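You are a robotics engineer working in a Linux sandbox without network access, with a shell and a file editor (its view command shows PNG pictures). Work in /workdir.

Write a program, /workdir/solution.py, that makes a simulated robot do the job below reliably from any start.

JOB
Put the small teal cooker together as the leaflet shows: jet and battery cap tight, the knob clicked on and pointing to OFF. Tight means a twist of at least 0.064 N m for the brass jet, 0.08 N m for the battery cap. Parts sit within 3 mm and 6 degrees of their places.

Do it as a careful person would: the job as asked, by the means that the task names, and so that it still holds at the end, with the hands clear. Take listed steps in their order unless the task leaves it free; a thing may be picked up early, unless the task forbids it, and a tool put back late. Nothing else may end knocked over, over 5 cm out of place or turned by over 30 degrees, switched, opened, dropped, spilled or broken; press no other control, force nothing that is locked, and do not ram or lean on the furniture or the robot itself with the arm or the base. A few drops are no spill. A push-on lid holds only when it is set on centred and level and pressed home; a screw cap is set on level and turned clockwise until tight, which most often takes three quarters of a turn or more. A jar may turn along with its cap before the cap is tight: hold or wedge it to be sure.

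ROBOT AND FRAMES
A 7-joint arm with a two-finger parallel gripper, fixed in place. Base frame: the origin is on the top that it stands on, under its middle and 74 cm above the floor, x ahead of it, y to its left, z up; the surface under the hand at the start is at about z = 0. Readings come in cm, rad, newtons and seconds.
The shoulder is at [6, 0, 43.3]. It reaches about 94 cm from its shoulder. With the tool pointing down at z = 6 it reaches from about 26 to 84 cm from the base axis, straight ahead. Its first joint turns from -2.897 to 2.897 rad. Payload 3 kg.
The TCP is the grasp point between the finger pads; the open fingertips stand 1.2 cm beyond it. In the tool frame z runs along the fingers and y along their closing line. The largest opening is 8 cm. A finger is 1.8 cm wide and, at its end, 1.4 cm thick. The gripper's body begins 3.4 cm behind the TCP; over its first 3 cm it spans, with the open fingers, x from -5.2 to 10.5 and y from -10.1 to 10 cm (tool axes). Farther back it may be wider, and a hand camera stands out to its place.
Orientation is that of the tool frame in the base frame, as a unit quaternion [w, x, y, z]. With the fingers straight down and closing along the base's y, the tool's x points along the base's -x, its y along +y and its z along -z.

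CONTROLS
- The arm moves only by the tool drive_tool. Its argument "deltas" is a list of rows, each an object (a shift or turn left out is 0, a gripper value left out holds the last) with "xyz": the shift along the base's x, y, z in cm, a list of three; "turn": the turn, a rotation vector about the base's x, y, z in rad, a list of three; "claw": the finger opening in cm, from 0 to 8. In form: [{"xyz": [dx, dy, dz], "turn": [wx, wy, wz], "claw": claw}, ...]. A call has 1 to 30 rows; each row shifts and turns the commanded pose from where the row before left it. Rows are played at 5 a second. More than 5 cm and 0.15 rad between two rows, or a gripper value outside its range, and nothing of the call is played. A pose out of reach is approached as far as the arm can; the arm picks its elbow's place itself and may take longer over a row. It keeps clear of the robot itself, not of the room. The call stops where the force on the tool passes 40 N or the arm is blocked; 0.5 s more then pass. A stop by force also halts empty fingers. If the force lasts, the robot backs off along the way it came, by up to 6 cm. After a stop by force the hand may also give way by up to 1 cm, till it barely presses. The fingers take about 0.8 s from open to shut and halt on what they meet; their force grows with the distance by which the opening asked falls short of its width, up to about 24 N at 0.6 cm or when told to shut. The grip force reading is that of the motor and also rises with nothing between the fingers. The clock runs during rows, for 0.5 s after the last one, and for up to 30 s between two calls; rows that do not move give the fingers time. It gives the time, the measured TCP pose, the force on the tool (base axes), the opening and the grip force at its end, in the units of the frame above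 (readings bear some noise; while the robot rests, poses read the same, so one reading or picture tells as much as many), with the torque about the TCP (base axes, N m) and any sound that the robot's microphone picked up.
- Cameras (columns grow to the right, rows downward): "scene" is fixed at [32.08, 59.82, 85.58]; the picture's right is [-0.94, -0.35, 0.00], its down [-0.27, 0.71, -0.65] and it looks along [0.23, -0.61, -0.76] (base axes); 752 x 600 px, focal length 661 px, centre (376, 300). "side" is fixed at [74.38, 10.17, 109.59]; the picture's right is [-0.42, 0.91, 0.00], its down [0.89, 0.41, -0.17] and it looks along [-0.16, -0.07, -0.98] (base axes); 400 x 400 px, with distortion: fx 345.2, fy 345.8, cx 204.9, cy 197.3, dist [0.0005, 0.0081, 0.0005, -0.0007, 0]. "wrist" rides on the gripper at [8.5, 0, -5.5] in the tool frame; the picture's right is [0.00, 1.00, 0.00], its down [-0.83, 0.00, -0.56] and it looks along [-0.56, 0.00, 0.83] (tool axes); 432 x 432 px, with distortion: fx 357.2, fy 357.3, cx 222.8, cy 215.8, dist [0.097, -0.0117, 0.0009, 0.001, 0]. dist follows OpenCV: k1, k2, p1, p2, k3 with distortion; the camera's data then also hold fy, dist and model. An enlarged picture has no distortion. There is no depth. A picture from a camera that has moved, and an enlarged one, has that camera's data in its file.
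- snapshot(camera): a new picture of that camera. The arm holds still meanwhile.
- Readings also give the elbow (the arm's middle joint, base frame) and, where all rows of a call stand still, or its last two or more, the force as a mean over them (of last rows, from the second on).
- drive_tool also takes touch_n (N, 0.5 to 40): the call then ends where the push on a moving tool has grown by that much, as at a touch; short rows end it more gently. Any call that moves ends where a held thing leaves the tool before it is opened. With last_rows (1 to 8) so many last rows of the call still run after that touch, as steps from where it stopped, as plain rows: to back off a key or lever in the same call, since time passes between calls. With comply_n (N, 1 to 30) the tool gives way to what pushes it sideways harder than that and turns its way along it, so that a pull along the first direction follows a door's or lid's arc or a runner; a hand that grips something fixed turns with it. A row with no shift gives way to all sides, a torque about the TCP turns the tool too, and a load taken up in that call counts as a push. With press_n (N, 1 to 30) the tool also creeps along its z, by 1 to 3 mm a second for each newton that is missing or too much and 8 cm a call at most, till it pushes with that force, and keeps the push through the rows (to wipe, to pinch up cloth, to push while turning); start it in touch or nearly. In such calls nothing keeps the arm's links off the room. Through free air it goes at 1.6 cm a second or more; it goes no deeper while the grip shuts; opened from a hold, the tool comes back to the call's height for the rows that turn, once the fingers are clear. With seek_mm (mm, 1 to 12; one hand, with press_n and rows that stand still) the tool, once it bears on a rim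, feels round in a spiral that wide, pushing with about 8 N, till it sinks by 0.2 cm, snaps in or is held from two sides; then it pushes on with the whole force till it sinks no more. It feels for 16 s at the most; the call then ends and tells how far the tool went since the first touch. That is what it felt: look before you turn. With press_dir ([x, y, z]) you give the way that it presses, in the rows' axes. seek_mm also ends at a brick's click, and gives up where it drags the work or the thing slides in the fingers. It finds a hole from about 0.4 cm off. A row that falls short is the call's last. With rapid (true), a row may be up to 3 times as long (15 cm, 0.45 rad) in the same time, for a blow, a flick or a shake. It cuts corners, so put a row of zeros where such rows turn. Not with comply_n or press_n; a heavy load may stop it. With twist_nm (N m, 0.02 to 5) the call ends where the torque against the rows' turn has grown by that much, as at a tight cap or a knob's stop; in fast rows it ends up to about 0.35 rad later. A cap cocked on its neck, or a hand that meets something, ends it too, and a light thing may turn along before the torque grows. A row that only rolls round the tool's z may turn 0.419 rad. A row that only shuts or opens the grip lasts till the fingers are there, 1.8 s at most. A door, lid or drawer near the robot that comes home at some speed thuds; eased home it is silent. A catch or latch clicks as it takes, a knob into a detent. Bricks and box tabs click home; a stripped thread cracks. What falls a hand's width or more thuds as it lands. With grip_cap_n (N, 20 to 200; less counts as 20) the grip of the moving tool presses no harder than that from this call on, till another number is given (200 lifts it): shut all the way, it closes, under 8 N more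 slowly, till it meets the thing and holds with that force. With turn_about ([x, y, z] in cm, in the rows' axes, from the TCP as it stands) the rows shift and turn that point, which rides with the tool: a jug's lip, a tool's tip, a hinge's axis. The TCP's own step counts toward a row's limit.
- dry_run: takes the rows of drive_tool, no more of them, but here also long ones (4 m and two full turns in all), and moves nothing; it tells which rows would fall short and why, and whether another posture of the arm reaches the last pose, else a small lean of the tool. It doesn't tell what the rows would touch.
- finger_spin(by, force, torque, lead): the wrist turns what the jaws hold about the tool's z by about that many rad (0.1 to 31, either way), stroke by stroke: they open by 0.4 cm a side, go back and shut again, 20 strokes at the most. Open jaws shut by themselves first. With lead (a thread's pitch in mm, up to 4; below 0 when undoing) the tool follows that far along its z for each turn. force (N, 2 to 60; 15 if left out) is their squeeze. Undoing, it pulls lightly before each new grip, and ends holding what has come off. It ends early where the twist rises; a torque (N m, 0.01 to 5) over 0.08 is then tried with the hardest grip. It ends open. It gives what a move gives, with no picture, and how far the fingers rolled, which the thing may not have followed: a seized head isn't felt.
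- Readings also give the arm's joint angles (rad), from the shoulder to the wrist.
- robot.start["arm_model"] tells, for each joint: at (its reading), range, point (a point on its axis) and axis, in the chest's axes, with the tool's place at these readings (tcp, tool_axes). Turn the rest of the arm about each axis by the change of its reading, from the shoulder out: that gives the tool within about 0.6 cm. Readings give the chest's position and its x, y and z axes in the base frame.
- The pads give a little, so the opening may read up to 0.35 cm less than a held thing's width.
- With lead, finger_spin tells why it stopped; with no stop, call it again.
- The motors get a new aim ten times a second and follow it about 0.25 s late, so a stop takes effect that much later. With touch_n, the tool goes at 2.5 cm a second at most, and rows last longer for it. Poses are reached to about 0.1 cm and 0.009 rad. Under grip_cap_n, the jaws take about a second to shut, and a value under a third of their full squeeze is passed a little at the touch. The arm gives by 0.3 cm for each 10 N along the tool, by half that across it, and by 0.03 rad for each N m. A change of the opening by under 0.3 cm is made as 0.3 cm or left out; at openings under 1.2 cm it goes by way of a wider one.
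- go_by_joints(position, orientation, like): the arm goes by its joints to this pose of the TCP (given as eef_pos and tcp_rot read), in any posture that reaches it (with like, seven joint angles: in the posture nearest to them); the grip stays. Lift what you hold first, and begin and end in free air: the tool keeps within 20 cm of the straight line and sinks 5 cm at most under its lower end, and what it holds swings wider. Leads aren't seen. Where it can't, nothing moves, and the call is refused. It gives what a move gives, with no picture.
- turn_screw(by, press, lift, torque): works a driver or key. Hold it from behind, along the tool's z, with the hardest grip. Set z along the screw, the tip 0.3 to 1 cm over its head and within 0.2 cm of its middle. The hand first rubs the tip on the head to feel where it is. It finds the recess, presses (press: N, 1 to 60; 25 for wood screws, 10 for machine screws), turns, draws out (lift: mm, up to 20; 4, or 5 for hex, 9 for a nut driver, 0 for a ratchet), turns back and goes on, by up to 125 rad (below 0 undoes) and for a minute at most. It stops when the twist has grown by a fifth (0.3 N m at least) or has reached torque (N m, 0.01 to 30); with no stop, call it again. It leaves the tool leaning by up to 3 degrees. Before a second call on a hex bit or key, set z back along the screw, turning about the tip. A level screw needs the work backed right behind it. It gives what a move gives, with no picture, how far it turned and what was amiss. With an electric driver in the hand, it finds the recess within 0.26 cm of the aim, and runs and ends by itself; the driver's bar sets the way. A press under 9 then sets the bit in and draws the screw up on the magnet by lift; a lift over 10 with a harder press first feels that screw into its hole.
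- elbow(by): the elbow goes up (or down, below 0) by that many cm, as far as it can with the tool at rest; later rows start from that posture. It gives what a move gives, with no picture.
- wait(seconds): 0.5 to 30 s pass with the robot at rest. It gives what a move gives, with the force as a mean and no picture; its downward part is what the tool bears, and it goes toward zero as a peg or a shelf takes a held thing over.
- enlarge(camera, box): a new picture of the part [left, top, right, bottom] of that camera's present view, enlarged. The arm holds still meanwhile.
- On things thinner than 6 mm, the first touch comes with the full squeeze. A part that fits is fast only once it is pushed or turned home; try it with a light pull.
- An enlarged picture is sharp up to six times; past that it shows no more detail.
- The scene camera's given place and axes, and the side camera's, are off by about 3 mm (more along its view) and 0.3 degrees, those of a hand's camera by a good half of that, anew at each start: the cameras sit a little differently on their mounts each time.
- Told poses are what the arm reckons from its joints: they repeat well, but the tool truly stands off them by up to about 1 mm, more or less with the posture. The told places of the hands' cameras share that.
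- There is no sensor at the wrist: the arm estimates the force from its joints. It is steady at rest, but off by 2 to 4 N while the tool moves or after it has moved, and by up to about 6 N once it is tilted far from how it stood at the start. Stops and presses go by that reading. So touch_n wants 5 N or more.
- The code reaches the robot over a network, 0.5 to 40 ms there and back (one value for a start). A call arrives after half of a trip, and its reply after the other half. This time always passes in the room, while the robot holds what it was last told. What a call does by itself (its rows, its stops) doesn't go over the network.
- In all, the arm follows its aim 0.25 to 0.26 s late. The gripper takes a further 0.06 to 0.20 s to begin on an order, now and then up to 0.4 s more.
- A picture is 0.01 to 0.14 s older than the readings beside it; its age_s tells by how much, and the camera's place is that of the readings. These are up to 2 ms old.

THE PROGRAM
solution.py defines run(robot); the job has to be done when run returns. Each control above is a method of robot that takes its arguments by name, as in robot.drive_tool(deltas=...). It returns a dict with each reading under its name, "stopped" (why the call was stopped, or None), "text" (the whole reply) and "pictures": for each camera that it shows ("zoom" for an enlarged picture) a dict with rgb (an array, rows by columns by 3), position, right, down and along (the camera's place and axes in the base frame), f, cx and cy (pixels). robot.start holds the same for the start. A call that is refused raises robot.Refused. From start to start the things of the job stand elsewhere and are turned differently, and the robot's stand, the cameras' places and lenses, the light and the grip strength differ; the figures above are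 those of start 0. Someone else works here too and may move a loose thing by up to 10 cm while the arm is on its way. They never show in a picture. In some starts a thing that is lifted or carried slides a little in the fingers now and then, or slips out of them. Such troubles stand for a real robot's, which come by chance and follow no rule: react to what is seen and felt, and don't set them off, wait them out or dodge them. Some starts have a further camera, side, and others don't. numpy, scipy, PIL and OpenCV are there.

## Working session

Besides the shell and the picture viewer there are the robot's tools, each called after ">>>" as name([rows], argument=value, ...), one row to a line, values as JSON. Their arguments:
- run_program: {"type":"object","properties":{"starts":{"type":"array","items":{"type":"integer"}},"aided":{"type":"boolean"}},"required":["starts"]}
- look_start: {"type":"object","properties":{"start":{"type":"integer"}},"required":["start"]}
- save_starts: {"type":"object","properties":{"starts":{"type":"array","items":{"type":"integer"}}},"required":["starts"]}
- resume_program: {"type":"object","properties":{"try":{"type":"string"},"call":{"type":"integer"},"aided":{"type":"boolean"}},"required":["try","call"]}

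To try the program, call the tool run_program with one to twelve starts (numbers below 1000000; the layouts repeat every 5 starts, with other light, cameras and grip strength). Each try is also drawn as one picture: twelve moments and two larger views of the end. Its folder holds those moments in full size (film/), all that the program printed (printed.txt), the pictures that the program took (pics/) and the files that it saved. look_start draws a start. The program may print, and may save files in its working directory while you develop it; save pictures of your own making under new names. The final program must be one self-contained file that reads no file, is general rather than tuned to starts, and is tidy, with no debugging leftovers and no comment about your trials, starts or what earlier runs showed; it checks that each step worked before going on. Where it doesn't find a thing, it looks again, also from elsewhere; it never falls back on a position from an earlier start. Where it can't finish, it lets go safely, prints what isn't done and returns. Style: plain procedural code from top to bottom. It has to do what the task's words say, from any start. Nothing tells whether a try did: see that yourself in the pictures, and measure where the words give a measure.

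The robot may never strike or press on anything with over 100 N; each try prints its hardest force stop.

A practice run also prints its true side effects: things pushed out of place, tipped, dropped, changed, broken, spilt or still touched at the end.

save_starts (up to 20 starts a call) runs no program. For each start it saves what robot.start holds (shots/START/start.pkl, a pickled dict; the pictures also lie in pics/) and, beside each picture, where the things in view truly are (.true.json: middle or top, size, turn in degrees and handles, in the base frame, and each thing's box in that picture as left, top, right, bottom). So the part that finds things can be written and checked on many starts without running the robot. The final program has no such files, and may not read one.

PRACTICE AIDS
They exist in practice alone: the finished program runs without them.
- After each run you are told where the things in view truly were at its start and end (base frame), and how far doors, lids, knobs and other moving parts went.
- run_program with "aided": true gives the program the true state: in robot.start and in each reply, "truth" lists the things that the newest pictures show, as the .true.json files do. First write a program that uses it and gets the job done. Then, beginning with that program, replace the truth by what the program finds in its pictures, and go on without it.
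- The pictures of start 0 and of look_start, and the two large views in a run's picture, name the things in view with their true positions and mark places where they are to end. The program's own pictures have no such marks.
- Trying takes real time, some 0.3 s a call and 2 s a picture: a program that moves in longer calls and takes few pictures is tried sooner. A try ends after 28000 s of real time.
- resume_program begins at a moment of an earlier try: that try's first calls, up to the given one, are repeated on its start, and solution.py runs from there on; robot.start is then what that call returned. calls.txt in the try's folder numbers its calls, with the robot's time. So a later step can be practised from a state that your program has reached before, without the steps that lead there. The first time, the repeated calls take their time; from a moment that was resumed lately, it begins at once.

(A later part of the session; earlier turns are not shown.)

>>> run_program(starts=[35,36,37,38,39,40,41,42,43,44,45,46], aided=true)

```text
start 35: the program ran to its end; ended at 624 s after 358 calls; force stops 0; side effects: none; picture: runs/041_start35/film.png
truly, at the start (base frame, cm): small teal cooker middle [49.9, -8.3, 4.2], turned 136.0 degrees; mixing tube middle [39.9, 11.6, 3.1], turned 138.0 degrees; copper air collar middle [33.7, 16.9, 1.7], turned 138.0 degrees; spill dish middle [27.7, 5.4, 1.8], turned 138.0 degrees; burner cup middle [26.2, 22.3, 2.1], turned 138.0 degrees; brass flame ring middle [42.1, 19.8, 1.9], turned 138.0 degrees; black burner disc middle [35.0, 25.9, 1.7], turned 138.0 degrees; black pot rest middle [65.6, -31.6, 4.3], turned 135.0 degrees; spark battery middle [15.4, 11.0, 3.5], turned 138.0 degrees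; chrome dial ring middle [83.0, -25.7, 1.5], turned 135.0 degrees; brass jet middle [71.0, -13.7, 1.9], turned 135.0 degrees; battery cap middle [20.0, 16.0, 2.4], turned 138.0 degrees; pointer knob middle [76.9, -19.6, 2.3], turned 135.0 degrees; cooker leaflet middle [29.3, -29.4, 13.3], turned 132.0 degrees; cooker parts board middle [69.4, -27.7, 0.5], turned 135.0 degrees
truly, at the end (base frame, cm): small teal cooker middle [50.0, -8.3, 4.2], turned 136.0 degrees; mixing tube middle [48.6, -9.7, 6.1], turned 136.0 degrees; copper air collar middle [48.6, -9.7, 5.1], turned 94.0 degrees; spill dish middle [48.6, -9.7, 6.3], turned 143.0 degrees; burner cup middle [48.6, -9.7, 8.3], turned 74.0 degrees; brass flame ring middle [48.6, -9.7, 9.6], turned 94.0 degrees; black burner disc middle [48.6, -9.6, 10.5], turned 84.0 degrees; black pot rest middle [48.7, -9.8, 9.5], turned -44.0 degrees; spark battery middle [63.4, -4.7, 6.5], turned 173.0 degrees; chrome dial ring middle [53.3, 5.0, 6.7], turned -19.0 degrees; brass jet middle [48.7, -9.7, 5.9], turned -45.0 degrees; battery cap middle [63.3, -4.7, 8.0], turned 101.0 degrees; pointer knob middle [53.3, 5.1, 8.5], turned 136.0 degrees; cooker parts board middle [69.4, -27.7, 0.5], turned 135.0 degrees; cooker leaflet middle [29.3, -29.4, 13.3], turned 132.0 degrees
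The cooker is put together.

start 36: the program ran to its end; ended at 651 s after 377 calls; force stops 1, the hardest at 40 N; side effects: none; picture: runs/041_start36/film.png
truly, at the start (base frame, cm): small teal cooker middle [28.3, -40.1, 4.2], turned 87.0 degrees; mixing tube middle [33.9, -20.9, 3.1], turned 90.0 degrees; copper air collar middle [33.7, -12.7, 1.7], turned 90.0 degrees; spill dish middle [21.1, -16.0, 1.8], turned 90.0 degrees; burner cup middle [32.6, -3.6, 2.1], turned 90.0 degrees; brass flame ring middle [41.5, -17.0, 1.9], turned 90.0 degrees; black burner disc middle [41.3, -7.6, 1.7], turned 90.0 degrees; black pot rest middle [23.2, -68.2, 4.3], turned 90.0 degrees; spark battery middle [17.0, -3.2, 3.5], turned 90.0 degrees; chrome dial ring middle [39.8, -76.3, 1.5], turned 90.0 degrees; brass jet middle [39.6, -59.3, 1.9], turned 90.0 degrees; battery cap middle [23.8, -3.1, 2.4], turned 90.0 degrees; pointer knob middle [39.7, -67.6, 2.3], turned 90.0 degrees; cooker parts board middle [29.1, -11.9, 1.1], turned 90.0 degrees
truly, at the end (base frame, cm): small teal cooker middle [28.3, -40.1, 4.2], turned 87.0 degrees; mixing tube middle [26.5, -39.9, 6.1], turned 87.0 degrees; copper air collar middle [26.5, -40.0, 5.1], turned 48.0 degrees; spill dish middle [26.5, -40.0, 6.3], turned 98.0 degrees; burner cup middle [26.4, -39.9, 8.3], turned 38.0 degrees; brass flame ring middle [26.4, -40.0, 9.6], turned 68.0 degrees; black burner disc middle [26.4, -40.0, 10.5], turned 37.0 degrees; black pot rest middle [26.5, -39.9, 9.5], turned -93.0 degrees; spark battery middle [40.0, -47.7, 6.5], turned 108.0 degrees; chrome dial ring middle [40.5, -33.6, 6.7], turned -43.0 degrees; battery cap middle [40.0, -47.6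, 8.0], turned 59.0 degrees; pointer knob middle [40.6, -33.6, 8.5], turned 87.0 degrees; cooker parts board middle [28.7, -68.2, 0.5], turned 90.0 degrees; cooker leaflet middle [-1.7, -40.5, 13.3], turned 84.0 degrees
The cooker is put together.

start 37: the program ran to its end; ended at 637 s after 355 calls; force stops 0; side effects: none; picture: runs/041_start37/film.png
truly, at the start (base frame, cm): small teal cooker middle [49.1, -7.9, 4.2], turned 136.0 degrees; mixing tube middle [39.8, 11.4, 3.1], turned 139.0 degrees; copper air collar middle [33.5, 16.7, 1.7], turned 139.0 degrees; spill dish middle [27.6, 5.1, 1.8], turned 139.0 degrees; burner cup middle [26.0, 21.9, 2.1], turned 139.0 degrees; brass flame ring middle [41.9, 19.6, 1.9], turned 139.0 degrees; black burner disc middle [34.7, 25.7, 1.7], turned 139.0 degrees; black pot rest middle [65.9, -30.9, 4.3], turned 136.0 degrees; spark battery middle [15.4, 10.5, 3.5], turned 139.0 degrees; chrome dial ring middle [83.3, -24.8, 1.5], turned 136.0 degrees; brass jet middle [71.2, -12.9, 1.9], turned 136.0 degrees; battery cap middle [19.8, 15.6, 2.4], turned 139.0 degrees; pointer knob middle [77.1, -18.7, 2.3], turned 136.0 degrees; cooker leaflet middle [29.2, -30.5, 13.3], turned 136.0 degrees; cooker parts board middle [69.8, -26.9, 0.5], turned 136.0 degrees
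truly, at the end (base frame, cm): small teal cooker middle [49.1, -7.8, 4.2], turned 136.0 degrees; mixing tube middle [47.8, -9.2, 6.1], turned 136.0 degrees; copper air collar middle [47.8, -9.2, 5.1], turned 95.0 degrees; spill dish middle [47.8, -9.2, 6.3], turned 142.0 degrees; burner cup middle [47.8, -9.3, 8.3], turned 75.0 degrees; brass flame ring middle [47.8, -9.3, 9.6], turned 95.0 degrees; black burner disc middle [47.8, -9.3, 10.5], turned 86.0 degrees; black pot rest middle [47.9, -9.1, 9.5], turned -44.0 degrees; spark battery middle [62.5, -4.0, 6.5], turned 174.0 degrees; chrome dial ring middle [52.2, 5.6, 6.7], turned -18.0 degrees; brass jet middle [47.8, -9.2, 5.9], turned -45.0 degrees; battery cap middle [62.4, -4.0, 8.0], turned 105.0 degrees; pointer knob middle [52.3, 5.7, 8.5], turned 138.0 degrees; cooker parts board middle [69.8, -26.9, 0.5], turned 136.0 degrees; cooker leaflet middle [29.2, -30.5, 13.3], turned 136.0 degrees
The cooker is put together.

start 38: the program ran to its end; ended at 716 s after 406 calls; force stops 0; side effects: none; picture: runs/041_start38/film.png
truly, at the start (base frame, cm): small teal cooker middle [49.8, -6.3, 4.2], turned 140.0 degrees; mixing tube middle [39.6, 11.2, 3.1], turned 134.0 degrees; copper air collar middle [33.8, 16.9, 1.7], turned 134.0 degrees; spill dish middle [26.9, 5.9, 1.8], turned 134.0 degrees; burner cup middle [26.7, 22.8, 2.1], turned 134.0 degrees; brass flame ring middle [42.4, 19.2, 1.9], turned 134.0 degrees; black burner disc middle [35.8, 25.8, 1.7], turned 134.0 degrees; black pot rest middle [66.0, -31.4, 4.3], turned 134.0 degrees; spark battery middle [15.1, 12.4, 3.5], turned 134.0 degrees; chrome dial ring middle [83.6, -25.9, 1.5], turned 134.0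 degrees; brass jet middle [71.8, -13.6, 1.9], turned 134.0 degrees; battery cap middle [20.0, 17.1, 2.4], turned 134.0 degrees; pointer knob middle [77.5, -19.6, 2.3], turned 134.0 degrees; cooker leaflet middle [26.3, -29.9, 13.3], turned 130.0 degrees; cooker parts board middle [29.9, 14.3, 1.1], turned 134.0 degrees; cooker parts board middle [70.0, -27.6, 0.5], turned 134.0 degrees
truly, at the end (base frame, cm): small teal cooker middle [49.8, -6.2, 4.2], turned 140.0 degrees; mixing tube middle [48.5, -7.7, 6.1], turned 50.0 degrees; copper air collar middle [48.5, -7.7, 5.1], turned 93.0 degrees; spill dish middle [48.6, -7.6, 6.3], turned 73.0 degrees; burner cup middle [48.6, -7.7, 8.3], turned 73.0 degrees; brass flame ring middle [48.6, -7.7, 9.6], turned 133.0 degrees; black burner disc middle [48.6, -7.6, 10.5], turned 83.0 degrees; black pot rest middle [48.7, -7.6, 9.5], turned -40.0 degrees; spark battery middle [62.9, -1.7, 6.5], turned 172.0 degrees; chrome dial ring middle [52.3, 7.4, 6.7], turned -17.0 degrees; brass jet middle [48.6, -7.7, 5.9], turned -159.0 degrees; battery cap middle [62.9, -1.6, 8.0], turned 100.0 degrees; pointer knob middle [52.2, 7.4, 8.5], turned 142.0 degrees; cooker parts board middle [70.0, -27.6, 0.5], turned 134.0 degrees; cooker leaflet middle [26.3, -29.9, 13.3], turned 130.0 degrees
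Setback: the flame ring slipped out of the fingers.
Setback: the knob does not lie as it should.
The cooker is put together.

start 39: the program ran to its end; ended at 620 s after 353 calls; force stops 0; side effects: none; picture: runs/041_start39/film.png
truly, at the start (base frame, cm): small teal cooker middle [28.6, -39.1, 4.2], turned 89.0 degrees; mixing tube middle [35.5, -19.5, 3.1], turned 91.0 degrees; copper air collar middle [35.1, -11.3, 1.7], turned 91.0 degrees; spill dish middle [22.6, -14.7, 1.8], turned 91.0 degrees; burner cup middle [34.0, -2.2, 2.1], turned 91.0 degrees; brass flame ring middle [43.0, -15.5, 1.9], turned 91.0 degrees; black burner disc middle [42.6, -6.1, 1.7], turned 91.0 degrees; black pot rest middle [23.5, -67.2, 4.3], turned 90.0 degrees; spark battery middle [18.4, -1.9, 3.5], turned 91.0 degrees; chrome dial ring middle [40.0, -75.3, 1.5], turned 90.0 degrees; brass jet middle [39.9, -58.3, 1.9], turned 90.0 degrees; battery cap middle [25.2, -1.8, 2.4], turned 91.0 degrees; pointer knob middle [39.9, -66.6, 2.3], turned 90.0 degrees; cooker parts board middle [30.5, -10.5, 1.1], turned 91.0 degrees; cooker leaflet middle [-4.0, -42.4, 13.3], turned 100.0 degrees; cooker parts board middle [29.0, -67.2, 0.5], turned 90.0 degrees
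truly, at the end (base frame, cm): small teal cooker middle [28.6, -39.0, 4.2], turned 89.0 degrees; mixing tube middle [26.8, -38.9, 6.1], turned 88.0 degrees; copper air collar middle [26.9, -38.9, 5.1], turned 50.0 degrees; spill dish middle [26.9, -39.0, 6.3], turned 99.0 degrees; burner cup middle [26.9, -38.9, 8.3], turned 29.0 degrees; brass flame ring middle [26.9, -38.9, 9.6], turned 60.0 degrees; black burner disc middle [26.9, -38.9, 10.5], turned 39.0 degrees; black pot rest middle [26.8, -39.2, 9.5], turned -91.0 degrees; chrome dial ring middle [40.8, -32.2, 6.7], turned -41.0 degrees; brass jet middle [26.8, -39.0, 5.9], turned 150.0 degrees; battery cap middle [40.5, -46.2, 8.0], turned 54.0 degrees; pointer knob middle [40.7, -32.2, 8.5], turned 88.0 degrees; cooker parts board middle [29.0, -67.2, 0.5], turned 90.0 degrees; cooker leaflet middle [-4.0, -42.4, 13.3], turned 100.0 degrees
The cooker is put together.

start 40: the program ran to its end; ended at 701 s after 384 calls; force stops 0; side effects: none; picture: runs/041_start40/film.png
truly, at the start (base frame, cm): small teal cooker middle [49.9, -8.3, 4.2], turned 136.0 degrees; mixing tube middle [39.9, 11.6, 3.1], turned 138.0 degrees; copper air collar middle [33.7, 16.9, 1.7], turned 138.0 degrees; spill dish middle [27.7, 5.4, 1.8], turned 138.0 degrees; burner cup middle [26.2, 22.3, 2.1], turned 138.0 degrees; brass flame ring middle [42.1, 19.8, 1.9], turned 138.0 degrees; black burner disc middle [35.0, 25.9, 1.7], turned 138.0 degrees; black pot rest middle [65.6, -31.6, 4.3], turned 135.0 degrees; spark battery middle [15.4, 11.0, 3.5], turned 138.0 degrees; chrome dial ring middle [83.0, -25.7, 1.5], turned 135.0 degrees; brass jet middle [71.0, -13.7, 1.9], turned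 135.0 degrees; battery cap middle [20.0, 16.0, 2.4], turned 138.0 degrees; pointer knob middle [76.9, -19.6, 2.3], turned 135.0 degrees; cooker leaflet middle [29.3, -29.4, 13.3], turned 132.0 degrees
truly, at the end (base frame, cm): small teal cooker middle [49.9, -8.3, 4.2], turned 136.0 degrees; mixing tube middle [48.6, -9.6, 6.1], turned 136.0 degrees; copper air collar middle [48.6, -9.5, 5.1], turned 94.0 degrees; spill dish middle [48.6, -9.6, 6.3], turned 144.0 degrees; burner cup middle [48.6, -9.5, 8.3], turned 73.0 degrees; brass flame ring middle [48.5, -9.5, 9.6], turned 85.0 degrees; black burner disc middle [48.5, -9.5, 10.5], turned 84.0 degrees; black pot rest middle [48.6, -9.6, 9.5], turned -44.0 degrees; spark battery middle [63.3, -4.7, 6.5], turned 174.0 degrees; chrome dial ring middle [53.2, 5.1, 6.7], turned -19.0 degrees; brass jet middle [48.6, -9.6, 5.9], turned -37.0 degrees; battery cap middle [63.3, -4.6, 8.0], turned 98.0 degrees; pointer knob middle [53.2, 5.1, 8.5], turned 136.0 degrees; cooker parts board middle [69.5, -27.7, 0.5], turned 135.0 degrees; cooker leaflet middle [29.3, -29.4, 13.3], turned 132.0 degrees
Setback: the flame ring is not where it was seen.
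The cooker is put together.

start 41: the program ran to its end; ended at 558 s after 317 calls; force stops 6, the hardest at 50 N; side effects: sv body is still touched; sv hood is still touched; picture: runs/041_start41/film.png
truly, at the start (base frame, cm): small teal cooker middle [28.3, -40.1, 4.2], turned 87.0 degrees; mixing tube middle [33.9, -20.9, 3.1], turned 90.0 degrees; copper air collar middle [33.7, -12.7, 1.7], turned 90.0 degrees; spill dish middle [21.1, -16.0, 1.8], turned 90.0 degrees; burner cup middle [32.6, -3.6, 2.1], turned 90.0 degrees; brass flame ring middle [41.5, -17.0, 1.9], turned 90.0 degrees; black burner disc middle [41.3, -7.6, 1.7], turned 90.0 degrees; black pot rest middle [23.2, -68.2, 4.3], turned 90.0 degrees; spark battery middle [17.0, -3.2, 3.5], turned 90.0 degrees; chrome dial ring middle [39.8, -76.3, 1.5], turned 90.0 degrees; brass jet middle [39.6, -59.3, 1.9], turned 90.0 degrees; battery cap middle [23.8, -3.1, 2.4], turned 90.0 degrees; pointer knob middle [39.7, -67.6, 2.3], turned 90.0 degrees; cooker parts board middle [29.1, -11.9, 1.1], turned 90.0 degrees; cooker leaflet middle [-1.7, -40.5, 13.3], turned 84.0 degrees
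truly, at the end (base frame, cm): small teal cooker middle [30.1, -23.2, 4.7], turned 142.0 degrees; mixing tube middle [28.8, -24.7, 6.5], turned 141.0 degrees; copper air collar middle [28.8, -24.7, 5.5], turned 103.0 degrees; spill dish middle [28.8, -24.7, 6.7], turned 153.0 degrees; burner cup middle [28.8, -24.8, 8.7], turned 93.0 degrees; brass flame ring middle [28.8, -24.9, 10.0], turned 127.0 degrees; black burner disc middle [28.8, -25.0, 10.9], turned 92.0 degrees; black pot rest middle [23.2, -68.2, 4.3], turned 90.0 degrees; spark battery middle [42.8, -18.2, 7.5], turned 164.0 degrees; chrome dial ring middle [39.8, -76.3, 1.5], turned 90.0 degrees; brass jet middle [28.9, -24.7, 6.3], turned -157.0 degrees; battery cap middle [42.8, -18.1, 9.0], turned 113.0 degrees; pointer knob middle [39.7, -67.6, 2.3], turned 90.0 degrees; cooker parts board middle [28.7, -10.3, 1.1], turned 93.0 degrees
Setback: the battery cap is not home.
Setback: the arm fell short of a pose.
Setback: the arm fell short of a pose.
Setback: a move was stopped: stopped in row 16: the force on the tool passed its limit at 40 N (the readings a
Setback: a move was stopped: stopped in row 4: the force on the tool passed its limit at 40 N (the readings ar
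Setback: a move was stopped: stopped in row 4: the force on the tool passed its limit at 40 N (the readings ar
Setback: a move was stopped: stopped in row 4: the force on the tool passed its limit at 48 N (the readings ar
Setback: a move was stopped: stopped in row 4: the force on the tool passed its limit at 50 N (the readings ar
Setback: a move was stopped: stopped in row 4: the force on the tool passed its limit at 46 N (the readings ar
Not done: battery cap, dial ring, knob, pot rest.

start 42: the program ran to its end; ended at 700 s after 416 calls; force stops 0; side effects: none; picture: runs/041_start42/film.png
truly, at the start (base frame, cm): small teal cooker middle [49.1, -7.9, 4.2], turned 136.0 degrees; mixing tube middle [39.8, 11.4, 3.1], turned 139.0 degrees; copper air collar middle [33.5, 16.7, 1.7], turned 139.0 degrees; spill dish middle [27.6, 5.1, 1.8], turned 139.0 degrees; burner cup middle [26.0, 21.9, 2.1], turned 139.0 degrees; brass flame ring middle [41.9, 19.7, 1.9], turned 139.0 degrees; black burner disc middle [34.7, 25.7, 1.7], turned 139.0 degrees; black pot rest middle [66.0, -30.8, 4.3], turned 136.0 degrees; spark battery middle [15.3, 10.5, 3.5], turned 139.0 degrees; chrome dial ring middle [83.3, -24.7, 1.5], turned 136.0 degrees; brass jet middle [71.2, -12.9, 1.9], turned 136.0 degrees; battery cap middle [19.8, 15.6, 2.4], turned 139.0 degrees; pointer knob middle [77.1, -18.7, 2.3], turned 136.0 degrees; cooker parts board middle [29.9, 13.7, 1.1], turned 139.0 degrees
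truly, at the end (base frame, cm): small teal cooker middle [49.1, -7.7, 4.2], turned 136.0 degrees; mixing tube middle [47.9, -9.0, 6.1], turned 136.0 degrees; copper air collar middle [47.8, -9.0, 5.1], turned 95.0 degrees; spill dish middle [47.8, -9.0, 6.3], turned 145.0 degrees; burner cup middle [47.9, -9.0, 8.3], turned 75.0 degrees; brass flame ring middle [47.9, -9.1, 9.6], turned 96.0 degrees; black burner disc middle [47.9, -9.0, 10.5], turned 85.0 degrees; black pot rest middle [47.8, -9.0, 9.5], turned -44.0 degrees; spark battery middle [62.4, -3.9, 6.5], turned 176.0 degrees; chrome dial ring middle [52.3, 5.8, 6.7], turned -18.0 degrees; brass jet middle [47.8, -9.1, 5.9], turned -44.0 degrees; battery cap middle [62.4, -3.9, 8.0], turned 99.0 degrees; pointer knob middle [52.3, 5.8, 8.5], turned 136.0 degrees; cooker parts board middle [69.8, -26.9, 0.5], turned 136.0 degrees; cooker leaflet middle [29.2, -30.4, 13.3], turned 136.0 degrees
Setback: the dial ring does not lie as it should.
Setback: the dial ring does not lie as it should.
The cooker is put together.

start 43: the program ran to its end; ended at 639 s after 357 calls; force stops 0; side effects: none; picture: runs/041_start43/film.png
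truly, at the start (base frame, cm): small teal cooker middle [49.8, -6.2, 4.2], turned 140.0 degrees; mixing tube middle [39.6, 11.2, 3.1], turned 134.0 degrees; copper air collar middle [33.7, 17.0, 1.7], turned 134.0 degrees; spill dish middle [26.9, 5.9, 1.8], turned 134.0 degrees; burner cup middle [26.7, 22.8, 2.1], turned 134.0 degrees; brass flame ring middle [42.4, 19.2, 1.9], turned 134.0 degrees; black burner disc middle [35.8, 25.8, 1.7], turned 134.0 degrees; black pot rest middle [66.0, -31.4, 4.3], turned 134.0 degrees; spark battery middle [15.1, 12.4, 3.5], turned 134.0 degrees; chrome dial ring middle [83.6, -25.8, 1.5], turned 134.0 degrees; brass jet middle [71.8, -13.6, 1.9], turned 134.0 degrees; battery cap middle [20.0, 17.1, 2.4], turned 134.0 degrees; pointer knob middle [77.6, -19.6, 2.3], turned 134.0 degrees; cooker leaflet middle [26.3, -29.8, 13.3], turned 130.0 degrees
truly, at the end (base frame, cm): small teal cooker middle [49.8, -6.2, 4.2], turned 140.0 degrees; mixing tube middle [48.7, -7.6, 6.1], turned 50.0 degrees; copper air collar middle [48.7, -7.5, 5.1], turned 94.0 degrees; spill dish middle [48.5, -7.6, 6.3], turned 74.0 degrees; burner cup middle [48.7, -7.6, 8.3], turned 74.0 degrees; brass flame ring middle [48.8, -7.6, 9.6], turned 134.0 degrees; black burner disc middle [48.8, -7.6, 10.5], turned 84.0 degrees; black pot rest middle [48.5, -7.6, 9.5], turned -40.0 degrees; spark battery middle [62.8, -1.5, 6.5], turned 174.0 degrees; chrome dial ring middle [52.1, 7.4, 6.7], turned -16.0 degrees; brass jet middle [48.6, -7.6, 5.9], turned -159.0 degrees; battery cap middle [62.8, -1.6, 8.0], turned 102.0 degrees; pointer knob middle [52.1, 7.5, 8.5], turned 139.0 degrees; cooker parts board middle [70.0, -27.6, 0.5],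 turned 134.0 degrees; cooker leaflet middle [26.3, -29.8, 13.3], turned 130.0 degrees
The cooker is put together.

start 44: the program ran to its end; ended at 628 s after 362 calls; force stops 0; side effects: none; picture: runs/041_start44/film.png
truly, at the start (base frame, cm): small teal cooker middle [28.6, -39.1, 4.2], turned 89.0 degrees; mixing tube middle [35.5, -19.5, 3.1], turned 91.0 degrees; copper air collar middle [35.1, -11.3, 1.7], turned 91.0 degrees; spill dish middle [22.6, -14.7, 1.8], turned 91.0 degrees; burner cup middle [34.0, -2.2, 2.1], turned 91.0 degrees; brass flame ring middle [43.0, -15.5, 1.9], turned 91.0 degrees; black burner disc middle [42.6, -6.1, 1.7], turned 91.0 degrees; black pot rest middle [23.5, -67.2, 4.3], turned 90.0 degrees; spark battery middle [18.4, -1.9, 3.5], turned 91.0 degrees; chrome dial ring middle [40.0, -75.3, 1.5], turned 90.0 degrees; brass jet middle [39.9, -58.3, 1.9], turned 90.0 degrees; battery cap middle [25.2, -1.8, 2.4], turned 91.0 degrees; pointer knob middle [39.9, -66.6, 2.3], turned 90.0 degrees; cooker leaflet middle [-4.0, -42.4, 13.3], turned 100.0 degrees; cooker parts board middle [29.0, -67.2, 0.5], turned 90.0 degrees
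truly, at the end (base frame, cm): small teal cooker middle [28.5, -39.1, 4.2], turned 89.0 degrees; mixing tube middle [26.7, -39.0, 6.1], turned 89.0 degrees; copper air collar middle [26.7, -38.9, 5.1], turned 49.0 degrees; spill dish middle [26.7, -39.0, 6.3], turned 100.0 degrees; burner cup middle [26.7, -38.9, 8.3], turned 30.0 degrees; brass flame ring middle [26.7, -38.9, 9.6], turned 59.0 degrees; black burner disc middle [26.8, -38.9, 10.5], turned 40.0 degrees; black pot rest middle [26.7, -38.9, 9.5], turned -91.0 degrees; spark battery middle [40.3, -46.3, 6.5], turned 120.0 degrees; chrome dial ring middle [40.7, -32.3, 6.7], turned -41.0 degrees; brass jet middle [26.7, -39.0, 5.9], turned 132.0 degrees; battery cap middle [40.4, -46.3, 8.0], turned 54.0 degrees; pointer knob middle [40.6, -32.3, 8.5], turned 88.0 degrees; cooker parts board middle [29.0, -67.2, 0.5], turned 90.0 degrees; cooker leaflet middle [-4.0, -42.4, 13.3], turned 100.0 degrees
The cooker is put together.

start 45: the program ran to its end; ended at 628 s after 352 calls; force stops 0; side effects: none; picture: runs/041_start45/film.png
truly, at the start (base frame, cm): small teal cooker middle [49.9, -8.3, 4.2], turned 136.0 degrees; mixing tube middle [39.9, 11.6, 3.1], turned 138.0 degrees; copper air collar middle [33.7, 16.9, 1.7], turned 138.0 degrees; spill dish middle [27.7, 5.4, 1.8], turned 138.0 degrees; burner cup middle [26.2, 22.3, 2.1], turned 138.0 degrees; brass flame ring middle [42.1, 19.8, 1.9], turned 138.0 degrees; black burner disc middle [35.0, 25.9, 1.7], turned 138.0 degrees; black pot rest middle [65.6, -31.6, 4.3], turned 135.0 degrees; spark battery middle [15.4, 11.0, 3.5], turned 138.0 degrees; chrome dial ring middle [83.0, -25.7, 1.5], turned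 135.0 degrees; brass jet middle [71.0, -13.7, 1.9], turned 135.0 degrees; battery cap middle [20.0, 16.0, 2.4], turned 138.0 degrees; pointer knob middle [76.9, -19.6, 2.3], turned 135.0 degrees; cooker leaflet middle [29.3, -29.4, 13.3], turned 132.0 degrees; cooker parts board middle [69.4, -27.7, 0.5], turned 135.0 degrees
truly, at the end (base frame, cm): small teal cooker middle [49.9, -8.3, 4.2], turned 136.0 degrees; mixing tube middle [48.6, -9.7, 6.1], turned 137.0 degrees; copper air collar middle [48.6, -9.7, 5.1], turned 94.0 degrees; spill dish middle [48.6, -9.6, 6.3], turned 141.0 degrees; burner cup middle [48.6, -9.7, 8.3], turned 74.0 degrees; brass flame ring middle [48.6, -9.7, 9.6], turned 94.0 degrees; black burner disc middle [48.7, -9.7, 10.5], turned 84.0 degrees; black pot rest middle [48.6, -9.6, 9.5], turned -44.0 degrees; spark battery middle [63.3, -4.7, 6.5], turned 175.0 degrees; chrome dial ring middle [53.3, 5.1, 6.7], turned -19.0 degrees; brass jet middle [48.6, -9.7, 5.9], turned -45.0 degrees; battery cap middle [63.3, -4.7, 8.0], turned 100.0 degrees; pointer knob middle [53.3, 5.1, 8.5], turned 136.0 degrees; cooker parts board middle [69.4, -27.7, 0.5], turned 135.0 degrees; cooker leaflet middle [29.3, -29.4, 13.3], turned 132.0 degrees
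The cooker is put together.

start 46: the program ran to its end; ended at 704 s after 390 calls; force stops 0; side effects: none; picture: runs/041_start46/film.png
truly, at the start (base frame, cm): small teal cooker middle [28.3, -40.1, 4.2], turned 87.0 degrees; mixing tube middle [33.9, -20.9, 3.1], turned 90.0 degrees; copper air collar middle [33.7, -12.7, 1.7], turned 90.0 degrees; spill dish middle [21.1, -16.0, 1.8], turned 90.0 degrees; burner cup middle [32.6, -3.6, 2.1], turned 90.0 degrees; brass flame ring middle [41.5, -17.0, 1.9], turned 90.0 degrees; black burner disc middle [41.3, -7.6, 1.7], turned 90.0 degrees; black pot rest middle [23.2, -68.2, 4.3], turned 90.0 degrees; spark battery middle [17.0, -3.2, 3.5], turned 90.0 degrees; chrome dial ring middle [39.8, -76.3, 1.5], turned 90.0 degrees; brass jet middle [39.6, -59.3, 1.9], turned 90.0 degrees; battery cap middle [23.8, -3.1, 2.4], turned 90.0 degrees; pointer knob middle [39.7, -67.6, 2.3], turned 90.0 degrees; cooker parts board middle [29.1, -11.9, 1.1], turned 90.0 degrees
truly, at the end (base frame, cm): small teal cooker middle [28.3, -40.1, 4.2], turned 87.0 degrees; mixing tube middle [26.4, -40.0, 6.1], turned -3.0 degrees; copper air collar middle [26.4, -40.0, 5.1], turned 47.0 degrees; spill dish middle [26.4, -40.0, 6.3], turned 98.0 degrees; burner cup middle [26.4, -40.0, 8.3], turned 37.0 degrees; brass flame ring middle [26.4, -40.0, 9.6], turned 71.0 degrees; black burner disc middle [26.4, -40.1, 10.5], turned 37.0 degrees; black pot rest middle [26.4, -40.0, 9.5], turned -93.0 degrees; spark battery middle [39.9, -47.7, 6.5], turned 107.0 degrees; chrome dial ring middle [40.5, -33.7, 6.7], turned -42.0 degrees; brass jet middle [26.5, -40.0, 5.9], turned 148.0 degrees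; battery cap middle [39.9, -47.6, 8.0], turned 60.0 degrees; pointer knob middle [40.6, -33.6, 8.5], turned 87.0 degrees; cooker parts board middle [28.7, -68.2, 0.5], turned 90.0 degrees; cooker leaflet middle [-1.7, -40.5, 13.3], turned 84.0 degrees
Setback: the mixing tube is not where it was seen.
The cooker is put together.
```

```bash
cd /workdir
F='s/J \[[^]]*\]//; s/ t [0-9.]+//; s/STOP stopped in row/ST/; s/: the force.*//; s/ d \[/ d[/'; grep -E "FIT.*(inspect|reach_for|carry_to_cooker) \|battery (cap|tube)|finger_spin" runs/041_start41/log.txt | tail -11 | sed -E "$F" | cut -c1-150; n=$(grep -m1 "cap is not home" runs/041_start41/log.txt | cut -d' ' -f1); awk -v n=$n '$1>=n+7 && $1<=n+13 && $3=="."' runs/041_start41/log.txt | sed -E "$F" | cut -c1-100; echo; grep -E "FIT.*inspect \|dial" runs/041_start42/log.txt | sed -E "$F" | cut -c1-160;  grep -E "FIT.*inspect \|knob" runs/041_start38/log.txt | sed -E "$F" | cut -c1-160; grep MOUNT runs/041_start{41,42,38}/log.txt | cut -c1-100; grep -o "TRUE.*" runs/041_start41/log.txt | head -0
```

```text
256 405 FIT v78 reach_for |battery cap| s 0.55 [32.68 -3.51 1.00] yaw 10.0 tilt 0.0 d[0.00 0.01 -0.00] TRUE err [-0.02 -0.01 -0.00] tilt 0 yaw 100.0
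261 414 FIT v79 carry_to_cooker |battery tube| s 0.67 [39.94 -47.64 6.26] yaw 87.2 tilt 0.0 d[-0.01 -0.04 0.06] 
271 424 FIT v82 inspect |battery cap| s 0.62 [39.96 -47.64 7.18] yaw -32.8 tilt 0.4 d[0.01 0.01 0.01] TRUE err [0.06 -0.04 -0.02] tilt 0 yaw 58.0
275 426 FIT v83 reach_for |battery cap| s 0.61 [40.01 -47.68 7.18] yaw -32.8 tilt 0.0 d[0.07 -0.00 0.00] TRUE err [0.11 -0.08 -0.02] tilt 0 yaw 58.0
278 430 FIT v84 reach_for |battery cap| s 0.47 [39.98 -47.72 7.18] yaw -32.8 tilt 0.0 d[-0.01 -0.05 0.00] TRUE err [0.08 -0.12 -0.02] tilt 0 yaw 58.0
279 494 . finger_spin 0  [40.02 -47.47 8.62] F [-0.1 0.9 0.7] op 4.44  fingers rolled: 18.151 strokes: 7 
280 516 . finger_spin 0  [40.16 -47.48 8.51] F [-0.3 -0.7 0.7] op 4.39  fingers rolled: 0.384 strokes: 2 STOP the twist at the wrist rose to the torqu
285 519 FIT v85 inspect |battery cap| s 0.62 [40.14 -47.43 6.59] yaw -32.8 tilt 0.3 d[-0.02 0.33 -0.01] TRUE err [0.04 -0.03 -0.01] tilt 0 yaw 62.0
288 523 FIT v86 inspect |battery cap| s 0.58 [40.14 -47.31 6.61] yaw -32.8 tilt 0.1 d[-0.08 0.43 0.01] TRUE err [0.04 0.09 0.01] tilt 0 yaw 62.0
293 529 FIT v87 reach_for |battery cap| s 0.52 [40.04 -47.32 6.77] yaw -32.8 tilt 0.0 d[-0.03 0.04 -0.00] TRUE err [-0.06 0.08 0.17] tilt 0 yaw 62.0
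296 533 FIT v88 reach_for |battery cap| s 0.39 [39.92 -47.21 6.77] yaw -32.8 tilt 0.0 d[-0.17 0.02 -0.00] TRUE err [-0.18 0.19 0.17] tilt 0 yaw 62.0
295 533 . drive_tool 9 touch [40.08 -47.31 8.80] F [0.5 1.4 1.5] op 4.0   
297 534 . drive_tool 2  [40.04 -47.33 8.80] F [-0.5 0.5 1.7] op 2.87   
298 536 . drive_tool 4  [39.71 -47.05 11.76] F [-5.5 3.1 -15.0] op 2.89   
299 537 . drive_tool 3  [39.68 -46.98 13.08] F [-2.5 2.6 -16.5] op 2.89   
300 538 . drive_tool 3  [39.71 -46.98 13.02] F [-3.6 3.3 -15.4] op 2.89   

300 558 FIT v94 inspect |dial ring| s 0.67 [52.24 5.82 6.27] yaw -153.9 tilt 0.2 d[0.05 -0.11 0.07] TRUE err [0.04 0.02 0.07] tilt 0 yaw -18.0
303 562 FIT v95 inspect |dial ring| s 0.70 [52.24 5.80 6.31] yaw -153.9 tilt 0.2 d[0.06 -0.09 0.11] TRUE err [0.04 -0.00 0.11] tilt 0 yaw -18.0
326 588 FIT v101 inspect |dial ring| s 0.66 [52.28 5.85 6.28] yaw -153.9 tilt 0.3 d[-0.01 -0.12 0.08] TRUE err [-0.02 0.05 0.08] tilt 0 yaw -18.0
329 592 FIT v102 inspect |dial ring| s 0.69 [52.33 5.82 6.30] yaw -153.9 tilt 0.2 d[-0.04 -0.07 0.10] TRUE err [0.03 0.02 0.10] tilt 0 yaw -18.0
352 617 FIT v108 inspect |dial ring| s 0.66 [52.26 5.76 6.28] yaw -153.9 tilt 0.3 d[0.02 -0.02 0.08] TRUE err [0.06 -0.04 0.08] tilt 0 yaw -18.0
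340 632 FIT v107 inspect |knob| s 0.68 [52.22 7.28 7.26] yaw -116.8 tilt 0.1 d[-0.00 0.07 -0.04] TRUE err [0.02 -0.12 -0.04] tilt 0 yaw 154.0
343 636 FIT v108 inspect |knob| s 0.67 [52.21 7.36 7.22] yaw -116.3 tilt 0.3 d[-0.05 0.01 -0.08] TRUE err [0.01 -0.04 -0.08] tilt 0 yaw 154.0
366 663 FIT v114 inspect |knob| s 0.66 [52.20 7.33 7.23] yaw -129.1 tilt 0.2 d[-0.02 0.01 -0.07] TRUE err [0.00 -0.07 -0.07] tilt 0 yaw 141.0
383 681 FIT v115 inspect |knob| s 0.71 [52.22 7.33 7.14] yaw -128.4 tilt 0.2 d[-0.03 0.04 -0.15] TRUE err [0.02 -0.07 -0.06] tilt 0 yaw 142.0
runs/041_start41/log.txt:19 19 MOUNT [0.009 0.121 -0.190] [26.46 -39.96 0.00] 87.20
runs/041_start42/log.txt:19 20 MOUNT [-0.145 -0.210 0.042] [47.90 -9.22 0.00] 136.06
runs/041_start38/log.txt:20 21 MOUNT [0.080 -0.002 -0.012] [48.58 -7.74 0.00] 139.53
```

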